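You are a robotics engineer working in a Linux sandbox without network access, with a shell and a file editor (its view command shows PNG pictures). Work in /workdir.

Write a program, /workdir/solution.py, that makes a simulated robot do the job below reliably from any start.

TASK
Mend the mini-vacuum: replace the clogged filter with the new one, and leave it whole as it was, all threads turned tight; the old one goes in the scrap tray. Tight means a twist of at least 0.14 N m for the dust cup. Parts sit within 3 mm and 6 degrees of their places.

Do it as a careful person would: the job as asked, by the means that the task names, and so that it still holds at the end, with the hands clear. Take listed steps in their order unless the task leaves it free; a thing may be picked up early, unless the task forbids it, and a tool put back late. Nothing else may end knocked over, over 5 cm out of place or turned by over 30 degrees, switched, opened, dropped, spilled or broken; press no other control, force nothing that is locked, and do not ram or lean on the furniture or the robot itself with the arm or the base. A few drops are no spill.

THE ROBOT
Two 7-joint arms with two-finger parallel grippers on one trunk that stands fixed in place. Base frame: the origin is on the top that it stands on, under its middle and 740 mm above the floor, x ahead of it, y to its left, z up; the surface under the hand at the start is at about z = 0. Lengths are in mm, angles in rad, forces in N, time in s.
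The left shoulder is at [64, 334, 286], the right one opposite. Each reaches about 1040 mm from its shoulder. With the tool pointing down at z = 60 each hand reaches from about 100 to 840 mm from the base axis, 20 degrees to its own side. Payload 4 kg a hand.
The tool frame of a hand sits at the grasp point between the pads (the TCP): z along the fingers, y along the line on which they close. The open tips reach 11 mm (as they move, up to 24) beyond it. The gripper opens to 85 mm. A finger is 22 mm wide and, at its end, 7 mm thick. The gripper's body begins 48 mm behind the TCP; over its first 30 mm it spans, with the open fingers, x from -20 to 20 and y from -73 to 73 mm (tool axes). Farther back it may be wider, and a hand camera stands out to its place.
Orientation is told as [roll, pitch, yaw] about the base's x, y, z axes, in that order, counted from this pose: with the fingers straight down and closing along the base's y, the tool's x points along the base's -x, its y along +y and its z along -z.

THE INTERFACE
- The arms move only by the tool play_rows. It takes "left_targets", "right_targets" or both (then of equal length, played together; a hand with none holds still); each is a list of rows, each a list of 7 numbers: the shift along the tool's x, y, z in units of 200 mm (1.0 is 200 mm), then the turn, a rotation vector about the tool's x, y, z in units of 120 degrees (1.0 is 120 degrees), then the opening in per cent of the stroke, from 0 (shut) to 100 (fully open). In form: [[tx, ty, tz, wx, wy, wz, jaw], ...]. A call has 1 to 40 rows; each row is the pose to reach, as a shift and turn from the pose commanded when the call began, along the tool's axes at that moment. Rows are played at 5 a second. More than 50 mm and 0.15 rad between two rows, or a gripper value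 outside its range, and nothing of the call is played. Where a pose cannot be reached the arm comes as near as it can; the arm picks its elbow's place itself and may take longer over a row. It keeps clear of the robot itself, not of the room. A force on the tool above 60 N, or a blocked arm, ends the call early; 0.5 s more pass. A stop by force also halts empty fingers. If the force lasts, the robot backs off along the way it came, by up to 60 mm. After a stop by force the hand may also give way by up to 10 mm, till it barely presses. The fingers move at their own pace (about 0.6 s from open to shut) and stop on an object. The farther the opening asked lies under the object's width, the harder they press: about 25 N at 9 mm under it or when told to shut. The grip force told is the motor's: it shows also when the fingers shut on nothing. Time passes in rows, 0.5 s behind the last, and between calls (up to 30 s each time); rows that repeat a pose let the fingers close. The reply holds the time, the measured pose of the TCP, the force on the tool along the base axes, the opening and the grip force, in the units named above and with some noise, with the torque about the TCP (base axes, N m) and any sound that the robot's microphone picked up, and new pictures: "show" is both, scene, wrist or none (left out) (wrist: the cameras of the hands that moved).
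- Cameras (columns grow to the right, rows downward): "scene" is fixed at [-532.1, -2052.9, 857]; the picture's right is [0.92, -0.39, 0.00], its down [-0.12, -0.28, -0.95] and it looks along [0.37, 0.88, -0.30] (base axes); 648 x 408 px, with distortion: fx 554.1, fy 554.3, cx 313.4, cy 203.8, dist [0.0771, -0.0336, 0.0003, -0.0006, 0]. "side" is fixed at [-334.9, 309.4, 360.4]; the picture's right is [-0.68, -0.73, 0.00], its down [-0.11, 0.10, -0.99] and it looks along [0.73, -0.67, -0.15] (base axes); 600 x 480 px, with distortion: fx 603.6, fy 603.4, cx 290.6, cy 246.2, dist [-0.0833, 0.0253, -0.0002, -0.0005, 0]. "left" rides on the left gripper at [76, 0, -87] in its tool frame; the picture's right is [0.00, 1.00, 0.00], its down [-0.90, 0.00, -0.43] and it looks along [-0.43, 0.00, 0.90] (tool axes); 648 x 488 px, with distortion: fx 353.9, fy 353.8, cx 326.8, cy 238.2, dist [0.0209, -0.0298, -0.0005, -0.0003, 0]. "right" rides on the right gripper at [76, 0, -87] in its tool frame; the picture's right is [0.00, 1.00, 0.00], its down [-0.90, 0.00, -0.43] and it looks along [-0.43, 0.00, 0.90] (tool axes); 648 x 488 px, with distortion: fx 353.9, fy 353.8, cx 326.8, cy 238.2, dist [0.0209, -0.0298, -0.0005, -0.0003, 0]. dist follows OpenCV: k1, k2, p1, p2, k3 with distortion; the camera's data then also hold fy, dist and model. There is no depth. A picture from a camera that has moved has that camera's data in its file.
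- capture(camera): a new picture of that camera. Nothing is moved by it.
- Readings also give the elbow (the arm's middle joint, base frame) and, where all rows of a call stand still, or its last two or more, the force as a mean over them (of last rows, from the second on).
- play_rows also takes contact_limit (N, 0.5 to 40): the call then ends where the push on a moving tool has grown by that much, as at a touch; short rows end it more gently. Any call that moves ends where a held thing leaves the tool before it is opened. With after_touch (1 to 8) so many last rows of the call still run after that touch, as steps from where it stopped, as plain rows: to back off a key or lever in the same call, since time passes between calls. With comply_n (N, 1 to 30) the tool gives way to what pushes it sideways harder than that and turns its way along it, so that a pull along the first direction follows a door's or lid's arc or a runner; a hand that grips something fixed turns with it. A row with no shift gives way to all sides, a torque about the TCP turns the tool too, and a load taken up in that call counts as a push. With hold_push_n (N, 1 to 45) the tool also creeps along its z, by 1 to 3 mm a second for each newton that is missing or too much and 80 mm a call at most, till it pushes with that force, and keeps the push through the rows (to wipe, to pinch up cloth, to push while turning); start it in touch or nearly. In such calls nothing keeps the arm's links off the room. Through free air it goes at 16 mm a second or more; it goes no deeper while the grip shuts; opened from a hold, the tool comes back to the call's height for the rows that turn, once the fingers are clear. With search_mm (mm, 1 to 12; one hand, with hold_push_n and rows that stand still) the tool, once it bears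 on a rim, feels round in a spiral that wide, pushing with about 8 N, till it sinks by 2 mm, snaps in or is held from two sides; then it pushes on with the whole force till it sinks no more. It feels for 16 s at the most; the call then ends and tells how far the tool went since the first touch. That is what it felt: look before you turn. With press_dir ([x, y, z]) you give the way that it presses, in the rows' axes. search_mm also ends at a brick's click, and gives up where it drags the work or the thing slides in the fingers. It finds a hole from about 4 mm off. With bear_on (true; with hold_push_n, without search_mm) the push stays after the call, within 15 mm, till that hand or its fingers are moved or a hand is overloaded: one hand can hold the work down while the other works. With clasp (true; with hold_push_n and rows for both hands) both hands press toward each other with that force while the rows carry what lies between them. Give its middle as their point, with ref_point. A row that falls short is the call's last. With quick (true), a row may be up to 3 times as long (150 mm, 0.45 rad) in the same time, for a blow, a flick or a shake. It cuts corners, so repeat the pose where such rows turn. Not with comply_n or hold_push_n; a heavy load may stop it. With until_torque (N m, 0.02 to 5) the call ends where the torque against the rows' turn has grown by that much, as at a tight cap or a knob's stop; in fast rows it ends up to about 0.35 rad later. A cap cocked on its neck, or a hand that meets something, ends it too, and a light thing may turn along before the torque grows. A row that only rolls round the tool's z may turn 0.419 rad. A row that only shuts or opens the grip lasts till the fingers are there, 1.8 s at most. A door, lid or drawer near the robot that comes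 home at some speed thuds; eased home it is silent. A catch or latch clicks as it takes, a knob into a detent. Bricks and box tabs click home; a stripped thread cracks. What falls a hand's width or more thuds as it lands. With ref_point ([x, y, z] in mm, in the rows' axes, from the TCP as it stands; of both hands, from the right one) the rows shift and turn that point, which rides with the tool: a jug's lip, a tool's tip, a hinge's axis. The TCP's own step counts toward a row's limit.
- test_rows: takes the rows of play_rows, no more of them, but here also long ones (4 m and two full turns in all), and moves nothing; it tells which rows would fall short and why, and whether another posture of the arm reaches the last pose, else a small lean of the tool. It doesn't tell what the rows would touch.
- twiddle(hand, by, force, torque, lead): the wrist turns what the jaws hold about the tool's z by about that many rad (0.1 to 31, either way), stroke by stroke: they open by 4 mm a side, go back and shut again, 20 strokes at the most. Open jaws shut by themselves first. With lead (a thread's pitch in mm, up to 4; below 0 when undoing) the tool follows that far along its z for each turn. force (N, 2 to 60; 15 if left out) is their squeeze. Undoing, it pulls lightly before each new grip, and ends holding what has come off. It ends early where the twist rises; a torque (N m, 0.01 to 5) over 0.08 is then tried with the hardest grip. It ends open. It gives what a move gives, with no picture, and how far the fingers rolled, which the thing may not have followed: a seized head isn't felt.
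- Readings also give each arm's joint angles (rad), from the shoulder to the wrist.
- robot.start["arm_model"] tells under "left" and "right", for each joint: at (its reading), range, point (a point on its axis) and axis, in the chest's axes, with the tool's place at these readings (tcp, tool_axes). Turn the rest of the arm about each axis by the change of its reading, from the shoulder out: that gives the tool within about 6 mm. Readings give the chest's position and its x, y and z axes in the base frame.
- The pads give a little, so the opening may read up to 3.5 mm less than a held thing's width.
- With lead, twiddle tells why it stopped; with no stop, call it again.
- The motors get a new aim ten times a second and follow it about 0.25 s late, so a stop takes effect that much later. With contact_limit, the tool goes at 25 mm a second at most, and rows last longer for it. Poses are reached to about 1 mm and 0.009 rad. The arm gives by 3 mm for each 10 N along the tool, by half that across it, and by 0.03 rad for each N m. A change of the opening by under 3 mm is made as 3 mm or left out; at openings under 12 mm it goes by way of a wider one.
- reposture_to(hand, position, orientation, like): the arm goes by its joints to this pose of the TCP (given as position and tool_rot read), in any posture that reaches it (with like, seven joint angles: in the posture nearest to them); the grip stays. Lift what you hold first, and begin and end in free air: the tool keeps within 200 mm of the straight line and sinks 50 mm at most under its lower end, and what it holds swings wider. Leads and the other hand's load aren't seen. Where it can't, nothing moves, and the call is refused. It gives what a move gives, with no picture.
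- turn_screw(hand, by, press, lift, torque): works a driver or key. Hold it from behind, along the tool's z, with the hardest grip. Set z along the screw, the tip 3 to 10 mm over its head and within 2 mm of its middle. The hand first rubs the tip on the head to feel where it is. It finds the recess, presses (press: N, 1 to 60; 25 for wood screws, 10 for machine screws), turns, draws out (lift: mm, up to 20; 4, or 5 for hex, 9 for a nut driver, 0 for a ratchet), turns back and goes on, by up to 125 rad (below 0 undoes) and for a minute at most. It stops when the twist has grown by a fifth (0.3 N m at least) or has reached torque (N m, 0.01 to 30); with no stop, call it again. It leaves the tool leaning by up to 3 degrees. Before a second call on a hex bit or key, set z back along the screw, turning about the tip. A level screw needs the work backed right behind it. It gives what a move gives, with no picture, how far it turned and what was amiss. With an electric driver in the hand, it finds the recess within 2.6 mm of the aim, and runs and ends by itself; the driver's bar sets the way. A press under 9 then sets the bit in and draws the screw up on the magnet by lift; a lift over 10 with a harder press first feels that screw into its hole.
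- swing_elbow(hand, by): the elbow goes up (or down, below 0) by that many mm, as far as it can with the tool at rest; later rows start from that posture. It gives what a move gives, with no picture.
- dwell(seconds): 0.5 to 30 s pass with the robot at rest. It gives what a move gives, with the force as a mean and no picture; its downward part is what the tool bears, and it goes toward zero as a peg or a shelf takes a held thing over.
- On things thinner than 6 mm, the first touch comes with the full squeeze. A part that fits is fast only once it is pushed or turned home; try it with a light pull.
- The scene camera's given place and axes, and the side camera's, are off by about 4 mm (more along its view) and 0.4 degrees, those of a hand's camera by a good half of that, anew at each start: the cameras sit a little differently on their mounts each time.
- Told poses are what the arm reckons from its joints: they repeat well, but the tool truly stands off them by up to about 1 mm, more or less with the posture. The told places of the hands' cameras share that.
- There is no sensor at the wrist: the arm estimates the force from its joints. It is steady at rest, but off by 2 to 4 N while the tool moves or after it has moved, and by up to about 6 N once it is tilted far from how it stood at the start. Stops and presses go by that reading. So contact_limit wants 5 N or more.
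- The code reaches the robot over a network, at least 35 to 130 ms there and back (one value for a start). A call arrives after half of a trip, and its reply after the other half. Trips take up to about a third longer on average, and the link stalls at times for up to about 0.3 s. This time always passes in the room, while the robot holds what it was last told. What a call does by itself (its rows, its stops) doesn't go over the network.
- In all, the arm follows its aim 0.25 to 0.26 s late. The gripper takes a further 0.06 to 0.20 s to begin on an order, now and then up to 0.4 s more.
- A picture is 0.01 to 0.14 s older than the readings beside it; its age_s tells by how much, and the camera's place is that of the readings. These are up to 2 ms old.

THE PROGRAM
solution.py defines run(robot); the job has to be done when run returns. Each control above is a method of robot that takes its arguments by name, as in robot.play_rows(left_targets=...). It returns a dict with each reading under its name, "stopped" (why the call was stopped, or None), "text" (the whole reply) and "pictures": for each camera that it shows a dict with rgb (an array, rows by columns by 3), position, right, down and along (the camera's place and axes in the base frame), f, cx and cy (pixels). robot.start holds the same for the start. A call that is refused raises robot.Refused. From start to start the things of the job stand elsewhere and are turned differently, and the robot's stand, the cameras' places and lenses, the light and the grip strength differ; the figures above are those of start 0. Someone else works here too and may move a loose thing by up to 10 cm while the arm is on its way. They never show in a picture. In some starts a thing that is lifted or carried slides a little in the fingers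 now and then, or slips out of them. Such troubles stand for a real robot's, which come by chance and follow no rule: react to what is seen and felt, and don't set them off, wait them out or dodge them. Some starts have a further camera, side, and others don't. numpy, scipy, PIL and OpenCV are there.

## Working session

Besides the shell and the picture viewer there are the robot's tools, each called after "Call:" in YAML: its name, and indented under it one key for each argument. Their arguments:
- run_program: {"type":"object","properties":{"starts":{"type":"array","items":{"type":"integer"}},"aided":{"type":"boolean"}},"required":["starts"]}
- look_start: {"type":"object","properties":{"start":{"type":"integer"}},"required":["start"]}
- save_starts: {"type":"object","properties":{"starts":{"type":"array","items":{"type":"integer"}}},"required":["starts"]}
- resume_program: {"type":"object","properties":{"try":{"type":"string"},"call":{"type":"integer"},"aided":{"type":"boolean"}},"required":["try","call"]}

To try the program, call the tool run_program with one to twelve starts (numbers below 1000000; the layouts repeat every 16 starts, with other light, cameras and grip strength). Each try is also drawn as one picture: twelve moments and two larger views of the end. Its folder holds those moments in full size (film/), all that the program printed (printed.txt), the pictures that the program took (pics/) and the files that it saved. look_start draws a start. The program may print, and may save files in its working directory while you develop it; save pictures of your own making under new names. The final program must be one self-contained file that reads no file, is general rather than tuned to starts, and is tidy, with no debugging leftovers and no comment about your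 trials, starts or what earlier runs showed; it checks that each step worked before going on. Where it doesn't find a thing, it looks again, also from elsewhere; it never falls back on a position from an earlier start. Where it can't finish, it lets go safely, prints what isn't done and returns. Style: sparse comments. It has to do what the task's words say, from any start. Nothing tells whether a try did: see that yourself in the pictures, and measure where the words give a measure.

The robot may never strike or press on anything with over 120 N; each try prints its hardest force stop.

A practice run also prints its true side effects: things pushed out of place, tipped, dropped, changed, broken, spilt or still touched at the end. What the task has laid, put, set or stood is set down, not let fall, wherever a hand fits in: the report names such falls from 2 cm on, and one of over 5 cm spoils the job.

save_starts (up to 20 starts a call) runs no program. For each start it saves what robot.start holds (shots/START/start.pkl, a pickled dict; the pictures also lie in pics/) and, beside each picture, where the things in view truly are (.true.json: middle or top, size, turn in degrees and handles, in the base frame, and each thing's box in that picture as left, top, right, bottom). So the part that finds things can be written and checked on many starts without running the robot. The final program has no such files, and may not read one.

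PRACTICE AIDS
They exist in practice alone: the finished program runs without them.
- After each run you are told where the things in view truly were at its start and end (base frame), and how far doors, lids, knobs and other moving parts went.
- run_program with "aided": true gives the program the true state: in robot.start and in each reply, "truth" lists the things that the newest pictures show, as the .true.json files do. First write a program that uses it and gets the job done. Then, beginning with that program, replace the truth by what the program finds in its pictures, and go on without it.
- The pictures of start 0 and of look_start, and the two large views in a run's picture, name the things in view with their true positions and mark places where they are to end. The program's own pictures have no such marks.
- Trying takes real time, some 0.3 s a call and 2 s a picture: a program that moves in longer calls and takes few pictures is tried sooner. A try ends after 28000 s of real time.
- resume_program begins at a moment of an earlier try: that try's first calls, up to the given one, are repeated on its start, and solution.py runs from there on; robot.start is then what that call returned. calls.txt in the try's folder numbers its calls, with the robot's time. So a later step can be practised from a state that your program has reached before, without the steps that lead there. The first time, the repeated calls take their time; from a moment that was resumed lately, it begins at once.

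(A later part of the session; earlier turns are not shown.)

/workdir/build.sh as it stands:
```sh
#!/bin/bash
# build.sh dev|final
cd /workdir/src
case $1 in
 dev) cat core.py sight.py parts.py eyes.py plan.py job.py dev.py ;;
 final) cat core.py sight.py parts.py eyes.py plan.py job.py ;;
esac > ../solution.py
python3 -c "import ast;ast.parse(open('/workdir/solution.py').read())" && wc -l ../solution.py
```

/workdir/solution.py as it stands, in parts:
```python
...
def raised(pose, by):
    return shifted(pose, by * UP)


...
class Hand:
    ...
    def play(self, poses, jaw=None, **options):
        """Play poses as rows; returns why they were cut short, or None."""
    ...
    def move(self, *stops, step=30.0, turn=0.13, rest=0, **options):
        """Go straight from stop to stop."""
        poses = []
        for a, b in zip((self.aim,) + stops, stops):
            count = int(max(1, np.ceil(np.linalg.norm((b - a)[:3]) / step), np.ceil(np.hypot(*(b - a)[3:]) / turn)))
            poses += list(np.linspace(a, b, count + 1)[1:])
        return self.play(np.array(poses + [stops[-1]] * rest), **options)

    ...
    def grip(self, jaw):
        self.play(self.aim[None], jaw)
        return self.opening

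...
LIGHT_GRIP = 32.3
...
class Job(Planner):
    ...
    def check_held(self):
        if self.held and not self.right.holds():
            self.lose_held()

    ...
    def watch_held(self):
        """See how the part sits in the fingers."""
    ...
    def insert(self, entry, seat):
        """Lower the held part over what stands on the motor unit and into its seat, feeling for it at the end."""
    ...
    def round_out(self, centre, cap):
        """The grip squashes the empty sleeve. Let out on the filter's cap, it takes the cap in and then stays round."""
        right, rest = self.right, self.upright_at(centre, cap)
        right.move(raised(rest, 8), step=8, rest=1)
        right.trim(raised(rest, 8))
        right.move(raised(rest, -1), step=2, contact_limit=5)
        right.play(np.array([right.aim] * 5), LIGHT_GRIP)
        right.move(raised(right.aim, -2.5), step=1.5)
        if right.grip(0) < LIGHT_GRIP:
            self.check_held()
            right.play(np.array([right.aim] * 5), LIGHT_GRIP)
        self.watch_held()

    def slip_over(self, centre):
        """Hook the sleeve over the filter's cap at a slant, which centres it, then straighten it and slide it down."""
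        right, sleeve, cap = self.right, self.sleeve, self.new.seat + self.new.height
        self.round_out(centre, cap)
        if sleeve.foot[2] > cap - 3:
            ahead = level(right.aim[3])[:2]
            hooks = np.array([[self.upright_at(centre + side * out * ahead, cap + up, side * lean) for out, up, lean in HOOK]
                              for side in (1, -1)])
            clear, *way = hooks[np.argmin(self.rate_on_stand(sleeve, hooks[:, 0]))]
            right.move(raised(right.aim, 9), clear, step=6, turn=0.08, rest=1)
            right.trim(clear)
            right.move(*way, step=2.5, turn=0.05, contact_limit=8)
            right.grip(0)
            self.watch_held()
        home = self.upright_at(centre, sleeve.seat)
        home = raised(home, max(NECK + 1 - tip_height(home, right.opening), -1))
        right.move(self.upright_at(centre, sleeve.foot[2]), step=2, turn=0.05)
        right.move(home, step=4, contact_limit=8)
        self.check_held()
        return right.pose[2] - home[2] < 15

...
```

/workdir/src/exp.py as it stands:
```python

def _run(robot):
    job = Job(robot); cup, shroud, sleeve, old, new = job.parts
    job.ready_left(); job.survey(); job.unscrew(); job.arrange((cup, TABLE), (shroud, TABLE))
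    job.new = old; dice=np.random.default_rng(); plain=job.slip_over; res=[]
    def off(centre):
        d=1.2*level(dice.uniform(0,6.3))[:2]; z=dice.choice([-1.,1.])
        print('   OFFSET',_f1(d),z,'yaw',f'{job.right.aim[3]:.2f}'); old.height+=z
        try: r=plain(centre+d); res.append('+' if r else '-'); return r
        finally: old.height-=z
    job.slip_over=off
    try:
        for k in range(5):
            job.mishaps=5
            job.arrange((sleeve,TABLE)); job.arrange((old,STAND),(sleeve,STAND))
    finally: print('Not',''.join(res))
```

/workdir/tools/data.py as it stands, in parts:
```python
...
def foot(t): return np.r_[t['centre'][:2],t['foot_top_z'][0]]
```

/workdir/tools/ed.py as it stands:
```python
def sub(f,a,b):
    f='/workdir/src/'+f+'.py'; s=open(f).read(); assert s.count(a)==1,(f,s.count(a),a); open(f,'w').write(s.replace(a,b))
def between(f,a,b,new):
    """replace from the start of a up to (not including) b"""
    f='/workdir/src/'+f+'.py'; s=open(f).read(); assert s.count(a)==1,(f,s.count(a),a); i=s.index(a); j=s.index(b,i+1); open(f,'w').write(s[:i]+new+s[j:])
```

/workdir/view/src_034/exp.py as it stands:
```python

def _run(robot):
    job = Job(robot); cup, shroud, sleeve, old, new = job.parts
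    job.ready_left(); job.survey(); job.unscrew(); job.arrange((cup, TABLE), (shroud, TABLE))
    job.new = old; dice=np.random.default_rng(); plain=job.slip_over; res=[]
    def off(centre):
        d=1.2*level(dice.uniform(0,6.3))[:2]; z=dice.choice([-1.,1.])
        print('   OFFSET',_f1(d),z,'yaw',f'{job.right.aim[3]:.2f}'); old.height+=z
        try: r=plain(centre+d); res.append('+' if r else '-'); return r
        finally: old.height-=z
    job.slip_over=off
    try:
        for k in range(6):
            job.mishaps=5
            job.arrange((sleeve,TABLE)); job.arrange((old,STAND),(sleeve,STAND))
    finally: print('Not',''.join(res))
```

```bash
cd /workdir; grep -A9 "OFFSET 1.1 0.5 1.0" runs/036_start2/log.txt | cut -c1-190;  grep -B4 "OFFSET 1.1 0.5 1.0" runs/036_start2/log.txt | cut -c1-190; grep -B6 -A3 "dust cup slipped" runs/036_start2/log.txt | cut -c1-190; grep -B3 -A13 "OFFSET 0.6 1.1 1.0" runs/036_start2/log.txt | cut -c1-190
```

```text
   OFFSET 1.1 0.5 1.0 yaw 3.77
329 t540 R  round_out<slip_over p[231.7 -198.6 218.4] r[0.01 0.02 -2.51] F[-0.6 0.2 1.0] o21.2 ff23.8 q7 -0.1
330 t542 R  round_out<slip_over p[231.8 -198.6 209.6] r[0.01 0.02 -2.51] F[-0.7 0.8 2.2] o21.2 ff22.8 q7 -0.1
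331 t543 R  round_out<slip_over p[231.8 -198.6 209.6] r[0.01 0.02 -2.51] F[-0.8 0.8 2.3] o32.4 ff0.0 q7 -0.1 heard: thud
332 t544 R  round_out<slip_over p[232.0 -198.5 206.9] r[0.01 0.02 -2.51] F[-0.4 0.9 2.8] o32.4 ff0.1 q7 -0.0
333 t546 R  grip<round_out p[232.0 -198.5 206.9] r[0.01 0.02 -2.51] F[-0.5 0.9 2.9] o0.0 ff18.7 q7 -0.0
   insert None None off None
Trying again: the foam sleeve slipped out of the fingers.
334 t547 R  grip<recover p[232.0 -198.5 206.8] r[0.01 0.02 -2.51] F[-0.5 0.9 2.8] o53.6 ff0.1 q7 -0.0
335 t548 R  rise<recover p[231.9 -198.9 242.3] r[0.01 0.02 -2.51] F[0.4 -0.6 -2.1] o53.6 ff0.1 q7 -0.1
328 PIC#80 watch_held<fit_on foam sleeve [203, -219, 226] y-89 t1
   held foam sleeve 0.95 0.95 in[-1.1 0.0 39.8] slant-0.8 hand at[203.0 -219.6 202.3] ax[0.01 -0.01 1.00] err[0.1 -0.7 -1.7] t1
   locate clogged filter 0.72 stand at[230.2 -200.1 110.0] err[0.2 -1.1 0.0] t0
   seat 0.72 230.2 -200.1 0.0 0.0
   OFFSET 1.1 0.5 1.0 yaw 3.77
38 t73 R  twist<unscrew p[230.4 -201.8 206.9] r[0.00 0.00 1.08] F[0.3 -0.8 2.1] o68.0 ff0.0 q7 -2.5
39 t75 R  grip<twist p[230.6 -201.6 207.0] r[0.00 0.00 1.08] F[0.4 -0.6 2.4] o56.0 ff25.3 q7 -2.5
40 t83 R  twist<unscrew p[231.0 -201.4 210.0] r[0.00 0.00 -0.23] F[-1.3 0.8 -0.7] o56.0 ff25.9 q7 2.3
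   twist 590 -> 590
41 t84 R  comes_free<unscrew p[230.8 -202.0 225.1] r[0.00 0.00 -0.23] F[-0.4 2.5 -2.7] o56.0 ff26.0 q7 2.3
42 t86 R  rise<unscrew p[230.7 -201.7 288.4] r[0.01 -0.00 -0.23] F[0.6 1.0 0.5] o0.0 ff19.8 q7 2.4 stopped in row 6 (right hand): the held thing left the tool
Trying again: the dust cup slipped out of the fingers.
43 t87 R  grip<recover p[230.7 -201.7 288.9] r[0.00 -0.00 -0.23] F[0.2 0.6 1.7] o74.8 ff0.1 q7 2.4
44 t88 L  grip<release_motor p[234.5 -195.6 104.0] r[-0.01 1.36 0.86] F[4.4 3.5 -1.3] o85.2 ff0.1 q7 -0.3
45 t90 L  release_motor<unscrew p[259.4 -165.9 157.3] r[-0.02 1.36 0.86] F[2.3 2.4 -1.1] o85.2 ff0.1 q7 -0.4
   held foam sleeve 0.96 0.96 in[-1.8 -0.1 40.3] slant-0.6 hand at[205.5 -223.1 202.6] err[-0.3 -1.2 -2.4] t1
   locate clogged filter 0.70 stand at[230.5 -200.3 110.0] err[0.5 -0.3 0.0] t0
   seat 0.70 230.5 -200.3 0.0 0.0
   OFFSET 0.6 1.1 1.0 yaw 3.88
136 t249 R  round_out<slip_over p[233.1 -198.1 219.1] r[-0.01 0.01 -2.41] F[1.5 0.0 2.2] o21.2 ff26.1 q7 0.1
137 t250 R  trim<round_out p[233.0 -198.2 219.2] r[-0.01 0.01 -2.41] F[1.5 0.0 2.2] o21.2 ff25.4 q7 0.1
138 t251 R  round_out<slip_over p[231.8 -198.2 210.7] r[0.00 0.01 -2.41] F[1.4 1.1 1.6] o21.2 ff26.1 q7 0.1
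139 t253 R  round_out<slip_over p[231.8 -198.2 210.7] r[0.00 0.01 -2.41] F[1.3 1.1 1.5] o32.4 ff0.7 q7 0.1
140 t254 R  round_out<slip_over p[232.1 -198.1 208.4] r[0.00 0.01 -2.41] F[0.4 1.3 1.3] o32.8 ff1.2 q7 0.1
141 t255 R  grip<round_out p[232.0 -198.1 208.2] r[0.00 0.01 -2.41] F[0.3 1.3 1.2] o34.4 ff26.3 q7 0.1
142 PIC#32 watch_held<round_out foam sleeve [235, -194, 187] y178 t17
   held foam sleeve 0.13 1.01 in[-1.8 -0.1 42.7] slant-17.9 hand at[230.9 -198.9 165.5] ax[0.22 0.20 0.95] err[0.7 -0.5 -0.5] t17
143 t257 R  slip_over<off p[222.9 -206.8 207.5] r[0.00 0.31 -2.40] F[-0.2 -0.7 -0.3] o34.8 ff25.5 q7 -0.1
144 t258 R  slip_over<off p[223.2 -206.5 202.9] r[0.00 0.31 -2.40] F[0.0 -1.2 -1.1] o34.8 ff25.9 q7 -0.6 right hand out of reach, approached as far as the arm can: row 2 (row 2: joint 4 at i
   insert foam sleeve False off 0.6 0.4 43.7
Trying again: the foam sleeve does not go home.
145 t260 R  rise<recover p[222.8 -207.0 243.1] r[-0.01 0.31 -2.41] F[0.1 0.5 -0.6] o34.8 ff26.0 q7 -0.6
```

```bash
cd /workdir
python3 - <<'E'
import sys; sys.path.insert(0,'tools')
from ed import *
sub('job','''        right.move(raised(rest, -1), step=2, contact_limit=5)
        right.play(np.array([right.aim] * 5), LIGHT_GRIP)
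        right.move(raised(right.aim, -2.5), step=1.5)
        if right.grip(0) < LIGHT_GRIP:
            self.check_held()
            right.play(np.array([right.aim] * 5), LIGHT_GRIP)
        self.watch_held()
''','''        right.move(raised(rest, -3.5), step=1.5, contact_limit=5)
        self.check_held()
        self.ease_grip()
        right.move(raised(right.aim, -2), step=1)
        if right.grip(0) < LIGHT_GRIP:
            self.check_held()
            self.ease_grip()
        self.watch_held()

    def ease_grip(self):
        for jaw in LIGHT_GRIP - np.array([7, 3.5, 0]):
            self.right.play(np.array([self.right.aim] * 2), jaw)
''')
sub('job','if sleeve.foot[2] > cap - 3:','if sleeve.foot[2] + sleeve.radius * np.hypot(*sleeve.axis[:2]) > cap - 2:')
E
./build.sh dev; cat src/exp.py >> solution.py
```

```text
1558 ../solution.py
```

Call:
run_program:
  starts: [2,18,11,0,6,14]
  aided: true

```text
start 2: the program ran to its end; ended at 346 s after 221 calls; force stops 0; side effects: none; picture: runs/037_start2/film.png
truly, at the start (base frame, mm): vacuum motor unit middle [230.0, -200.0, 69.0], turned -90.0 degrees; new filter middle [188.0, -133.0, 30.0], turned 31.0 degrees; dust cup middle [230.0, -200.0, 168.0], turned -90.0 degrees; crevice nozzle middle [230.0, -200.0, 227.0], turned -90.0 degrees; scrap top [229.0, -348.0, 4.0], turned -94.0 degrees; mophead leaflet middle [339.0, -660.0, 133.0], turned -90.0 degrees; green spray head middle [385.0, 9.0, 56.0], turned -90.0 degrees; blue spray head middle [310.0, 9.0, 56.0], turned -90.0 degrees; light switch rocker middle [685.0, -650.0, 453.0], turned to 7.0 degrees (shut -7.0, open 7.0); yellow spray head middle [235.0, 9.0, 56.0], turned -90.0 degrees; vacuum leaflet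 middle [560.0, -231.0, 133.0], turned -90.0 degrees; peg board middle [310.0, 5.0, 26.0], turned -90.0 degrees; scrap tray middle [229.0, -348.0, 15.0], turned -94.0 degrees; swivel post middle [120.0, -450.0, 28.0], turned 0.0 degrees
truly, at the end (base frame, mm): vacuum motor unit middle [230.0, -201.0, 69.0], turned -89.0 degrees; new filter middle [188.0, -133.0, 30.0], turned 31.0 degrees; foam sleeve middle [386.0, -262.0, 17.0], turned 26.0 degrees; mesh shroud middle [366.0, -145.0, 30.0], turned -89.0 degrees; dust cup middle [352.0, -341.0, 50.0], turned 10.0 degrees; crevice nozzle middle [352.0, -341.0, 109.0], turned 10.0 degrees; clogged filter middle [220.0, -207.0, 138.0], turned -75.0 degrees; scrap top [229.0, -348.0, 4.0], turned -94.0 degrees; sprayer leaflet middle [569.0, 250.0, 133.0], turned -90.0 degrees; yellow spray head middle [235.0, 9.0, 56.0], turned -90.0 degrees; blue spray head middle [310.0, 9.0, 56.0], turned -90.0 degrees; scrap tray middle [229.0, -348.0, 15.0], turned -94.0 degrees; dosing cup middle [155.0, -5.0, 28.0], turned -90.0 degrees; green spray head middle [385.0, 9.0, 56.0], turned -90.0 degrees; peg board middle [310.0, 5.0, 26.0], turned -90.0 degrees
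truly, parts that move: light switch rocker turns from -7 (shut) to 7 (open) degrees: 7 at the start, 7 to 7 on the way, 7 at the end
calls 221 sim 346 real 556 cpu 36 Trouble('there is no clear way for the right hand') the foam sleeve does not go home. | the foam sleeve is not where it was. | there is no clear way for the right hand. | there is no clear way for the right hand. | there is no clear way for the right hand. | Not -+-

start 18: the program ran to its end; ended at 807 s after 602 calls; force stops 0; side effects: none; picture: runs/037_start18/film.png
truly, at the start (base frame, mm): vacuum motor unit middle [230.0, -200.0, 69.0], turned -90.0 degrees; new filter middle [188.0, -133.0, 30.0], turned 31.0 degrees; dust cup middle [230.0, -200.0, 168.0], turned -90.0 degrees; crevice nozzle middle [230.0, -200.0, 227.0], turned -90.0 degrees; scrap top [229.0, -348.0, 4.0], turned -94.0 degrees; mophead leaflet middle [339.0, -660.0, 133.0], turned -90.0 degrees; green spray head middle [385.0, 9.0, 56.0], turned -90.0 degrees; blue spray head middle [310.0, 9.0, 56.0], turned -90.0 degrees; yellow spray head middle [235.0, 9.0, 56.0], turned -90.0 degrees; scrap tray middle [229.0, -348.0, 15.0], turned -94.0 degrees; swivel post middle [120.0, -450.0, 28.0], turned 0.0 degrees; peg board middle [310.0, 5.0, 26.0], turned -90.0 degrees
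truly, at the end (base frame, mm): vacuum motor unit middle [230.0, -200.0, 69.0], turned -90.0 degrees; new filter middle [188.0, -133.0, 30.0], turned 31.0 degrees; foam sleeve middle [229.0, -201.0, 140.0], turned 81.0 degrees; mesh shroud middle [365.0, -146.0, 30.0], turned -89.0 degrees; dust cup middle [352.0, -312.0, 50.0], turned -39.0 degrees; crevice nozzle middle [352.0, -312.0, 109.0], turned -39.0 degrees; clogged filter middle [230.0, -201.0, 140.0], turned -89.0 degrees; scrap top [229.0, -348.0, 4.0], turned -94.0 degrees; scrap tray middle [229.0, -348.0, 15.0], turned -94.0 degrees; yellow spray head middle [235.0, 9.0, 56.0], turned -90.0 degrees; blue spray head middle [310.0, 9.0, 56.0], turned -90.0 degrees; dosing cup middle [155.0, -5.0, 28.0], turned -90.0 degrees; green spray head middle [385.0, 9.0, 56.0], turned -90.0 degrees; peg board middle [310.0, 5.0, 26.0], turned -90.0 degrees; swivel post middle [120.0, -450.0, 28.0], turned 0.0 degrees; vacuum leaflet middle [560.0, -231.0, 133.0], turned -90.0 degrees
calls 602 sim 807 real 1123 cpu 72  the foam sleeve slipped out of the fingers. | the foam sleeve slipped out of the fingers. | Not ++++++++++++++

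start 11: the program ran to its end; ended at 513 s after 319 calls; force stops 0; side effects: none; picture: runs/037_start11/film.png
truly, at the start (base frame, mm): vacuum motor unit middle [330.0, -250.0, 69.0], turned -90.0 degrees; new filter middle [172.0, -246.0, 30.0], turned 139.0 degrees; dust cup middle [330.0, -250.0, 168.0], turned -90.0 degrees; crevice nozzle middle [330.0, -250.0, 227.0], turned -90.0 degrees; scrap top [283.0, -381.0, 4.0], turned -100.0 degrees; mophead leaflet middle [439.0, -710.0, 133.0], turned -90.0 degrees; blue spray head middle [410.0, -41.0, 56.0], turned -90.0 degrees; yellow spray head middle [335.0, -41.0, 56.0], turned -90.0 degrees; scrap tray middle [283.0, -381.0, 15.0], turned -100.0 degrees; swivel post middle [220.0, -500.0, 28.0], turned 0.0 degrees; green spray head middle [485.0, -41.0, 56.0], turned -90.0 degrees; vacuum leaflet middle [641.0, -251.0, 133.0], turned -93.0 degrees; dosing cup middle [255.0, -55.0, 28.0], turned -90.0 degrees; peg board middle [410.0, -45.0, 26.0], turned -90.0 degrees; cloth gripper middle [140.0, -500.0, 8.0], turned -90.0 degrees; light switch rocker middle [785.0, -700.0, 453.0], turned to 7.0 degrees (shut -7.0, open 7.0)
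truly, at the end (base frame, mm): vacuum motor unit middle [330.0, -250.0, 69.0], turned -90.0 degrees; new filter middle [172.0, -246.0, 30.0], turned 139.0 degrees; foam sleeve middle [329.0, -251.0, 140.0], turned -88.0 degrees; mesh shroud middle [467.0, -196.0, 30.0], turned -72.0 degrees; dust cup middle [451.0, -364.0, 50.0], turned -20.0 degrees; crevice nozzle middle [451.0, -364.0, 109.0], turned -20.0 degrees; clogged filter middle [329.0, -250.0, 140.0], turned -88.0 degrees; scrap top [283.0, -381.0, 4.0], turned -100.0 degrees; scrap tray middle [283.0, -381.0, 15.0], turned -100.0 degrees; sprayer leaflet middle [669.0, 200.0, 133.0], turned -90.0 degrees; swivel post middle [220.0, -500.0, 28.0], turned 0.0 degrees; yellow spray head middle [335.0, -41.0, 56.0], turned -90.0 degrees; blue spray head middle [410.0, -41.0, 56.0], turned -90.0 degrees; cloth gripper middle [140.0, -500.0, 8.0], turned -90.0 degrees; green spray head middle [485.0, -41.0, 56.0], turned -90.0 degrees; dosing cup middle [255.0, -55.0, 28.0], turned -90.0 degrees
truly, parts that move: light switch rocker turns from -7 (shut) to 7 (open) degrees: 7 at the start, 7 to 7 on the way, 7 at the end
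calls 319 sim 513 real 742 cpu 69  the foam sleeve slipped out of the fingers. | the foam sleeve slipped out of the fingers. | the foam sleeve slipped out of the fingers. | Not ++

start 0: the program ran to its end; ended at 688 s after 437 calls; force stops 0; side effects: none; picture: runs/037_start0/film.png
truly, at the start (base frame, mm): vacuum motor unit middle [230.0, -200.0, 69.0], turned -90.0 degrees; new filter middle [144.0, -363.0, 30.0], turned -21.0 degrees; dust cup middle [230.0, -200.0, 168.0], turned -90.0 degrees; crevice nozzle middle [230.0, -200.0, 227.0], turned -90.0 degrees; scrap top [274.0, -344.0, 4.0], turned -104.0 degrees; light switch rocker middle [685.0, -650.0, 453.0], turned to 7.0 degrees (shut -7.0, open 7.0); mophead leaflet middle [339.0, -660.0, 133.0], turned -90.0 degrees; green spray head middle [385.0, 9.0, 56.0], turned -90.0 degrees; blue spray head middle [310.0, 9.0, 56.0], turned -90.0 degrees; scrap tray middle [274.0, -344.0, 15.0], turned -104.0 degrees; yellow spray head middle [235.0, 9.0, 56.0], turned -90.0 degrees; vacuum leaflet middle [563.0, -239.0, 133.0], turned -90.0 degrees; peg board middle [310.0, 5.0, 26.0], turned -90.0 degrees; swivel post middle [120.0, -450.0, 28.0], turned 0.0 degrees
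truly, at the end (base frame, mm): vacuum motor unit middle [231.0, -200.0, 69.0], turned -90.0 degrees; new filter middle [144.0, -363.0, 30.0], turned -21.0 degrees; foam sleeve middle [229.0, -200.0, 140.0], turned -165.0 degrees; mesh shroud middle [352.0, -117.0, 30.0], turned -40.0 degrees; dust cup middle [367.0, -244.0, 50.0], turned -62.0 degrees; crevice nozzle middle [367.0, -244.0, 109.0], turned -62.0 degrees; clogged filter middle [230.0, -200.0, 140.0], turned -90.0 degrees; scrap top [274.0, -344.0, 4.0], turned -104.0 degrees; yellow spray head middle [235.0, 9.0, 56.0], turned -90.0 degrees; scrap tray middle [274.0, -344.0, 15.0], turned -104.0 degrees; blue spray head middle [310.0, 9.0, 56.0], turned -90.0 degrees; dosing cup middle [155.0, -5.0, 28.0], turned -90.0 degrees; green spray head middle [385.0, 9.0, 56.0], turned -90.0 degrees; peg board middle [310.0, 5.0, 26.0], turned -90.0 degrees; swivel post middle [120.0, -450.0, 28.0], turned 0.0 degrees; green screw collar middle [155.0, 70.0, 18.0], turned -90.0 degrees
truly, parts that move: light switch rocker turns from -7 (shut) to 7 (open) degrees: 7 at the start, 7 to 7 on the way, 7 at the end
calls 437 sim 687 real 907 cpu 67  the foam sleeve does not go home. | something is in the way of the foam sleeve. | the clogged filter is not where it was. | the foam sleeve slipped out of the fingers. | Not ++-+++

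start 6: the program ran to its end; ended at 487 s after 302 calls; force stops 0; side effects: none; picture: runs/037_start6/film.png
truly, at the start (base frame, mm): vacuum motor unit middle [330.0, -200.0, 69.0], turned -90.0 degrees; new filter middle [188.0, -392.0, 30.0], turned 53.0 degrees; dust cup middle [330.0, -200.0, 168.0], turned -90.0 degrees; crevice nozzle middle [330.0, -200.0, 227.0], turned -90.0 degrees; scrap top [331.0, -357.0, 4.0], turned -95.0 degrees; green spray head middle [485.0, 9.0, 56.0], turned -90.0 degrees; blue spray head middle [410.0, 9.0, 56.0], turned -90.0 degrees; yellow spray head middle [335.0, 9.0, 56.0], turned -90.0 degrees; peg board middle [410.0, 5.0, 26.0], turned -90.0 degrees; swivel post middle [220.0, -450.0, 28.0], turned 0.0 degrees; mophead leaflet middle [439.0, -660.0, 133.0], turned -90.0 degrees; scrap tray middle [331.0, -357.0, 15.0], turned -95.0 degrees; vacuum leaflet middle [650.0, -215.0, 133.0], turned -86.0 degrees; dosing cup middle [255.0, -5.0, 28.0], turned -90.0 degrees; cloth gripper middle [140.0, -450.0, 8.0], turned -90.0 degrees
truly, at the end (base frame, mm): vacuum motor unit middle [330.0, -200.0, 69.0], turned -90.0 degrees; new filter middle [188.0, -392.0, 30.0], turned 53.0 degrees; foam sleeve middle [331.0, -200.0, 140.0], turned -78.0 degrees; mesh shroud middle [453.0, -117.0, 30.0], turned -30.0 degrees; dust cup middle [470.0, -313.0, 50.0], turned -3.0 degrees; crevice nozzle middle [470.0, -313.0, 109.0], turned -3.0 degrees; clogged filter middle [330.0, -200.0, 140.0], turned -91.0 degrees; scrap top [331.0, -357.0, 4.0], turned -95.0 degrees; yellow spray head middle [335.0, 9.0, 56.0], turned -90.0 degrees; scrap tray middle [331.0, -357.0, 15.0], turned -95.0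 degrees; blue spray head middle [410.0, 9.0, 56.0], turned -90.0 degrees; dosing cup middle [255.0, -5.0, 28.0], turned -90.0 degrees; green spray head middle [485.0, 9.0, 56.0], turned -90.0 degrees; peg board middle [410.0, 5.0, 26.0], turned -90.0 degrees; vacuum leaflet middle [650.0, -215.0, 133.0], turned -86.0 degrees; swivel post middle [220.0, -450.0, 28.0], turned 0.0 degrees
calls 302 sim 487 real 685 cpu 49  the foam sleeve slipped out of the fingers. | Not ++++

start 14: the program ran to its end; ended at 510 s after 309 calls; force stops 0; side effects: none; picture: runs/037_start14/film.png
truly, at the start (base frame, mm): vacuum motor unit middle [230.0, -200.0, 69.0], turned -90.0 degrees; new filter middle [102.0, -176.0, 30.0], turned -139.0 degrees; dust cup middle [230.0, -200.0, 168.0], turned -90.0 degrees; crevice nozzle middle [230.0, -200.0, 227.0], turned -90.0 degrees; scrap top [254.0, -326.0, 4.0], turned 166.0 degrees; green spray head middle [385.0, 9.0, 56.0], turned -90.0 degrees; blue spray head middle [310.0, 9.0, 56.0], turned -90.0 degrees; yellow spray head middle [235.0, 9.0, 56.0], turned -90.0 degrees; mophead leaflet middle [339.0, -660.0, 133.0], turned -90.0 degrees; light switch rocker middle [685.0, -650.0, 453.0], turned to 7.0 degrees (shut -7.0, open 7.0); vacuum leaflet middle [558.0, -307.0, 133.0], turned -93.0 degrees; scrap tray middle [254.0, -326.0, 15.0], turned 166.0 degrees; peg board middle [310.0, 5.0, 26.0], turned -90.0 degrees
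truly, at the end (base frame, mm): vacuum motor unit middle [230.0, -200.0, 69.0], turned -90.0 degrees; new filter middle [102.0, -176.0, 30.0], turned -139.0 degrees; foam sleeve middle [229.0, -198.0, 140.0], turned -100.0 degrees; mesh shroud middle [352.0, -117.0, 30.0], turned -42.0 degrees; dust cup middle [366.0, -342.0, 50.0], turned 9.0 degrees; crevice nozzle middle [366.0, -342.0, 109.0], turned 9.0 degrees; clogged filter middle [229.0, -199.0, 140.0], turned -91.0 degrees; scrap top [254.0, -326.0, 4.0], turned 166.0 degrees; scrap tray middle [254.0, -326.0, 15.0], turned 166.0 degrees; yellow spray head middle [235.0, 9.0, 56.0], turned -90.0 degrees; blue spray head middle [310.0, 9.0, 56.0], turned -90.0 degrees; dosing cup middle [155.0, -5.0, 28.0], turned -90.0 degrees; green spray head middle [385.0, 9.0, 56.0], turned -90.0 degrees; peg board middle [310.0, 5.0, 26.0], turned -90.0 degrees; swivel post middle [120.0, -450.0, 28.0], turned 0.0 degrees; green screw collar middle [155.0, 70.0, 18.0], turned -90.0 degrees
truly, parts that move: light switch rocker turns from -7 (shut) to 7 (open) degrees: 7 at the start, 7 to 7 on the way, 7 at the end
calls 309 sim 510 real 728 cpu 54  the foam sleeve slipped out of the fingers. | the foam sleeve slipped out of the fingers. | Not +++
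```

```bash
cd /workdir && ls && wc -l src/*.py && cat build.sh && cat src/core.py
```

```text
build.sh
ex.py
lib0.py
pics
runs
shots
solution.py
src
start0
tools
view
  285 src/core.py
   87 src/dev.py
   16 src/exp.py
   94 src/eyes.py
  563 src/job.py
   81 src/parts.py
  190 src/plan.py
  258 src/sight.py
   24 src/truth_eyes.py
 1598 total
#!/bin/bash
# build.sh dev|final
cd /workdir/src
case $1 in
 dev) cat core.py sight.py parts.py eyes.py plan.py job.py dev.py ;;
 final) cat core.py sight.py parts.py eyes.py plan.py job.py ;;
esac > ../solution.py
python3 -c "import ast;ast.parse(open('/workdir/solution.py').read())" && wc -l ../solution.py
"""Replace the filter of the mini-vacuum.

The left hand keeps the motor unit from spinning, the right hand does the rest and looks with its camera.
A pose is (x, y, z, yaw, tilt): the jaws always close level, and a positive tilt swings the fingers toward yaw.
"""
from dataclasses import dataclass

import cv2
import numpy as np
from scipy.optimize import least_squares
from scipy.spatial.transform import Rotation

DEG = np.pi / 180
UP = np.array([0.0, 0.0, 1.0])
LEVEL = np.eye(3)[:2]
DOWNWARD = np.diag([-1.0, 1.0, -1.0])
UPPER_ARM, FOREARM, WRIST = 421.0, 314.0, 309.5
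GATE = 85.0


class Trouble(Exception):
    """A step did not work."""


class Stranded(Trouble):
    """Trying again would not help."""


def wrap(angle):
    return (angle + np.pi) % (2 * np.pi) - np.pi


def unit(v):
    return v / np.maximum(np.linalg.norm(v, axis=-1, keepdims=True), 1e-9)


def dot(a, b):
    return (a * b).sum(-1)


def level(angles):
    return np.stack([np.cos(angles), np.sin(angles), 0 * angles], -1)


def axes(pose):
    """Tool axes of poses, as columns."""
    c, s = np.cos(pose[..., 3]), np.sin(pose[..., 3])
    ct, st = np.cos(pose[..., 4]), np.sin(pose[..., 4])
    return np.stack([np.stack([-ct * c, -ct * s, -st], -1), np.stack([-s, c, 0 * s], -1),
                     np.stack([st * c, st * s, -ct], -1)], -1)


def shifted(pose, by):
    return pose + np.r_[by, 0, 0]


def raised(pose, by):
    return shifted(pose, by * UP)


def cylinder(foot, radius, height, axis=UP):
    def distance(p):
        along = (p - foot) @ axis
        across = np.sqrt(np.maximum(dot(p - foot, p - foot) - along ** 2, 0))
        return np.maximum(across - radius, np.maximum(along - height, -along))
    return distance


def block(middle, size, yaw=0.0, ramp=False, hollow=False):
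    """A box on the table; a ramp rises along its x, a hollow one is only its walls."""
    c, s = np.cos(yaw), np.sin(yaw)

    def distance(p):
        dx, dy = p[..., 0] - middle[0], p[..., 1] - middle[1]
        x, y = c * dx + s * dy, c * dy - s * dx
        side = np.maximum(abs(x) - size[0] / 2, abs(y) - size[1] / 2)
        gap = np.maximum(np.maximum(side, -side - 4) if hollow else side, p[..., 2] - size[2])
        if ramp:
            gap = np.maximum(gap, (p[..., 2] * size[0] - (x + size[0] / 2) * size[2]) / np.hypot(size[0], size[2]))
        return gap
    return distance


def balls(centres, radii):
    def distance(p):
        square = dot(p, p)[..., None] - 2 * p @ centres.T + dot(centres, centres)
        return (np.sqrt(np.maximum(square, 0)) - radii).min(-1)
    return distance


def fingertip(opening):
    return np.interp(opening, [0, 26, 56, 70, 85], [24, 23.5, 21, 17, 11])


def hand_balls(opening):
    """The gripper with its camera and wrist as balls (x, y, z, radius) in the tool frame."""
    half, tip = opening / 2, fingertip(opening)
    shape = [(0, 0, -85, 37), (50, 0, -102, 20), (-38, 0, -100, 25), (58, 0, -150, 26)]
    shape += [(x, 0, z, 16) for x in (73, 90) for z in (-91, -106)]
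    shape += [(0, 0, z, 38) for z in (-115, -145, -175)] + [(0, 0, z, 44) for z in (-215, -260, -305)]
    for side in (-1, 1):
        shape += [(x, side * (half + 6), tip - back, 7.5) for x in (-5, 5) for back in (7, 18, 29)]
        shape += [(0, side * (half + 14), tip - 47, 19), (0, side * (half / 2 + 36), tip - 72, 19),
                  (0, side * (half / 4 + 45), -80, 19), (56, side * 23, -150, 26), (22, side * 23, -150, 26)]
    return np.array(shape, float)


class Hand:
    """One arm: its readings, its reach and its moves."""

    def __init__(self, robot, side):
        self.robot, self.side = robot, side
        start = robot.start
        base = np.array(start["arm_model"][side]["point"][0]) + start["chest position"]
        self.shoulder = np.array([base[0], base[1], start["chest position"][2]])
        self.read(start)
        self.jaw = self.opening

    def read(self, reply, aim=None):
        """Take in a reply; aim is the pose commanded, if the call got there."""
        position = np.array(reply[self.side + "_position"], float)
        self.rotation = Rotation.from_euler("xyz", reply[self.side + "_tool_rot"]).as_matrix() @ DOWNWARD
        _, y, z = self.rotation.T
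        yaw = np.arctan2(-y[0], y[1])
        self.pose = self.unwound(np.r_[position, yaw, np.arctan2(z[0] * np.cos(yaw) + z[1] * np.sin(yaw), -z[2])])
        self.opening = reply[self.side + "_opening"]
        self.aim = self.pose.copy() if aim is None else aim.copy()
        self.aim_rotation = self.rotation if aim is None else axes(aim)

    def posture(self, pose):
        """Elbow, wrist and the wrist's three angles, with the elbow up."""
        tool = axes(pose)
        wrist = pose[..., :3] - WRIST * tool[..., 2]
        reach = wrist - self.shoulder
        span = np.linalg.norm(reach, axis=-1)
        out = unit(reach * [1, 1, 0])
        rise = np.arcsin(reach[..., 2] / span) + np.arccos(
            np.clip((UPPER_ARM ** 2 + span ** 2 - FOREARM ** 2) / (2 * UPPER_ARM * span), -1, 1))
        elbow = self.shoulder + UPPER_ARM * (np.cos(rise)[..., None] * out + np.sin(rise)[..., None] * UP)
        fore, level = unit(wrist - elbow), np.cross(UP, out)
        hinge = unit(np.cross(fore, tool[..., 2]) + 0.02 * level)
        bent_over = pose[..., 4] < -1 if self.side == "left" else dot(hinge, level) < 0
        hinge = hinge * np.where(bent_over, -1, 1)[..., None]
        swivel = np.arccos(np.clip(dot(hinge, level), -1, 1))
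        bend = np.arccos(np.clip(dot(fore, tool[..., 2]), -1, 1))
        roll = np.arctan2(dot(np.cross(hinge, tool[..., 1]), tool[..., 2]), -dot(hinge, tool[..., 1]))
        rough = pose[..., 3] - np.arctan2(out[..., 1], out[..., 0]) - np.pi
        return elbow, wrist, swivel, bend, rough + wrap(roll - rough)

    def unwound(self, poses):
        """The same poses with the yaw that the last joint reaches them at."""
        poses = np.array(poses, float)
        roll = self.posture(poses)[4]
        poses[..., 3] += wrap(roll) - roll
        return poses

    def strain(self, poses):
        """How awkward poses are for the arm; infinite where it cannot take them."""
        _, wrist, swivel, bend, roll = self.posture(poses)
        span = np.linalg.norm(wrist - self.shoulder, axis=-1)
        cost = 0.1 * roll ** 2 + np.maximum(abs(roll) - 2, 0) * 3 + np.maximum(285 - span, 0) / 25
        if self.side == "right":
            cost += swivel ** 2 * np.where(bend < 0.6, 2, 0.5)
        return np.where((span > 254) & (span < 715) & (bend < 1.95) & (abs(roll) < 2.85), cost, np.inf)

    def body(self, poses, opening, load=None):
        """Centres and radii of the balls that make up forearm, hand and load."""
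        shape = hand_balls(opening)
        if load is not None:
            shape = np.vstack([shape, load])
        centres = poses[..., None, :3] + shape[:, :3] @ np.swapaxes(axes(poses), -1, -2)
        elbow, wrist = self.posture(poses)[:2]
        links = [wrist + (elbow - wrist) * share for share in (0.2, 0.4, 0.6, 0.8, 1.0)]
        return np.concatenate([centres, np.stack(links, -2)], -2), np.r_[shape[:, 3], [48] * len(links)]

    def rows(self, poses, jaw):
        turns = Rotation.from_matrix(self.aim_rotation.T @ axes(poses)).as_rotvec()
        for before, turn in zip(turns, turns[1:]):
            if np.linalg.norm(turn - before) > np.pi:
                turn -= 2 * np.pi * unit(turn)
        shifts = (poses[:, :3] - self.aim[:3]) @ self.aim_rotation / 200
        return np.c_[shifts, turns / (120 * DEG), np.full(len(poses), min(jaw / 0.85, 100))].tolist()

    def holds(self):
        return self.opening > 8

    def play(self, poses, jaw=None, **options):
        """Play poses as rows; returns why they were cut short, or None."""
        self.jaw = self.jaw if jaw is None else jaw
        while len(poses):
            batch = poses[:40]
            reply = self.robot.play_rows(**{self.side + "_targets": self.rows(batch, self.jaw)}, **options)
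            stop = reply["stopped"] or ("out of reach" if "out of reach" in reply["text"] else None)
            self.read(reply, None if stop or "hold_push_n" in options else batch[-1])
            if stop and not ("left the tool" in stop and self.holds()):
                return stop
            done = np.linalg.norm((batch - self.pose) * [1, 1, 1, 200, 200], axis=1).argmin() + 1 if stop else 40
            poses = poses[done:]
        return None

    def move(self, *stops, step=30.0, turn=0.13, rest=0, **options):
        """Go straight from stop to stop."""
        poses = []
        for a, b in zip((self.aim,) + stops, stops):
            count = int(max(1, np.ceil(np.linalg.norm((b - a)[:3]) / step), np.ceil(np.hypot(*(b - a)[3:]) / turn)))
            poses += list(np.linspace(a, b, count + 1)[1:])
        return self.play(np.array(poses + [stops[-1]] * rest), **options)

    def reckon(self):
        """In free air the reading tells what is commanded, which is not known well after a stop or a push."""
        shift = self.pose - self.aim
        turn = Rotation.from_matrix(self.aim_rotation.T @ self.rotation).as_rotvec()
        self.aim = self.aim + shift * np.clip(np.linalg.norm(shift[:3]) / 2, 0.3, 1)
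        turn *= np.clip(np.linalg.norm(turn) / 0.02, 0.3, 1)
        self.aim_rotation = self.aim_rotation @ Rotation.from_rotvec(turn).as_matrix()

    def trim(self, pose):
        """In free air, take out the error that is left at a pose."""
        if np.linalg.norm(self.pose[:3] - pose[:3]) > 0.8:
            self.reckon()
            self.move(pose, rest=1)

    def grip(self, jaw):
        self.play(self.aim[None], jaw)
        return self.opening

    def call(self, name, **arguments):
        reply = getattr(self.robot, name)(hand=self.side, **arguments)
        self.read(reply)
        return reply

    def can_follow(self, poses):
        some = poses[np.unique(np.linspace(0, len(poses) - 1, 40).round().astype(int))]
        reply = self.robot.test_rows(**{self.side + "_targets": self.rows(some, self.jaw)})
        return "fall short" not in reply["text"]

    def line(self, a, b):
        """Poses from a to b, swinging round the arm's own base."""
        ends = np.array([a, b], float)
        reach = ends[:, :2] - self.shoulder[:2]
        ends[:, 0], ends[:, 1] = np.hypot(*reach.T), np.arctan2(reach[:, 1], reach[:, 0])
        change = ends[1] - ends[0]
        length = np.linalg.norm([change[0], change[1] * ends[:, 0].max(), change[2]])
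        count = int(max(1, np.ceil(length / 28), np.ceil(np.hypot(*change[3:]) / 0.13)))
        poses = ends[0] + np.arange(1, count + 1)[:, None] / count * change
        poses[:, :2] = self.shoulder[:2] + poses[:, :1] * np.c_[np.cos(poses[:, 1]), np.sin(poses[:, 1])]
        return poses


def clearance(hand, poses, opening, solids, load=None, floor=-3.0):
    """Least distance from the arm at each pose to the solids and to a floor."""
    centres, radii = hand.body(poses, opening, load)
    least = (centres[..., 2] - radii).min(-1) - floor
    for solid in solids:
        least = np.minimum(least, (solid(centres) - radii).min(-1))
    return least


def routes(hand, goal, solids, load=None):
    """Clear ways for the hand to a pose, low and short ones first."""
    start = hand.aim
    opening = max(hand.jaw, hand.opening)
    at_ends = clearance(hand, np.array([start, goal]), opening, solids, load) - 1.5
    ways = [[]] if np.linalg.norm((goal - start)[:2]) < 80 or min(start[2], goal[2]) > 190 else []
    for height in (190, 230, 270, 320, 370, 420):
        ups = []
        for end in (start, goal):
            rise, back = max(height - end[2], 0), -axes(end)[:, 2]
            ups.append([raised(end, rise)] + ([shifted(end, back * rise / back[2])] if 0.4 < back[2] < 0.99 else []))
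        ways += [[a, b] for a in ups[0] for b in ups[1]]
    dice = np.random.default_rng(0)
    for _ in range(150):
        via = (start + goal) / 2 + dice.normal(size=5) * [90, 90, 0, 0.6, 0.2]
        via[2] = dice.uniform(250, 450)
        lift = dice.uniform(0, 1, 2) * np.maximum(via[2] - [start[2], goal[2]], 0)
        ways.append([raised(start, lift[0]), via, raised(goal, lift[1])])
    for margin in (25, 12):
        for way in ways:
            stops = [start] + way + [goal]
            poses = np.vstack([hand.line(a, b) for a, b in zip(stops, stops[1:]) if abs(a - b).max() > 1e-6] or [goal])
            away = [np.linalg.norm(poses[:, :3] - end[:3], axis=1) for end in (start, goal)]
            need = np.minimum(margin, np.minimum(at_ends[0] + away[0] / 8, at_ends[1] + away[1] / 8))
            if np.isfinite(hand.strain(poses[away[0] > 20])).all() and (
                    clearance(hand, poses, opening, solids, load) >= need).all():
                yield poses
```

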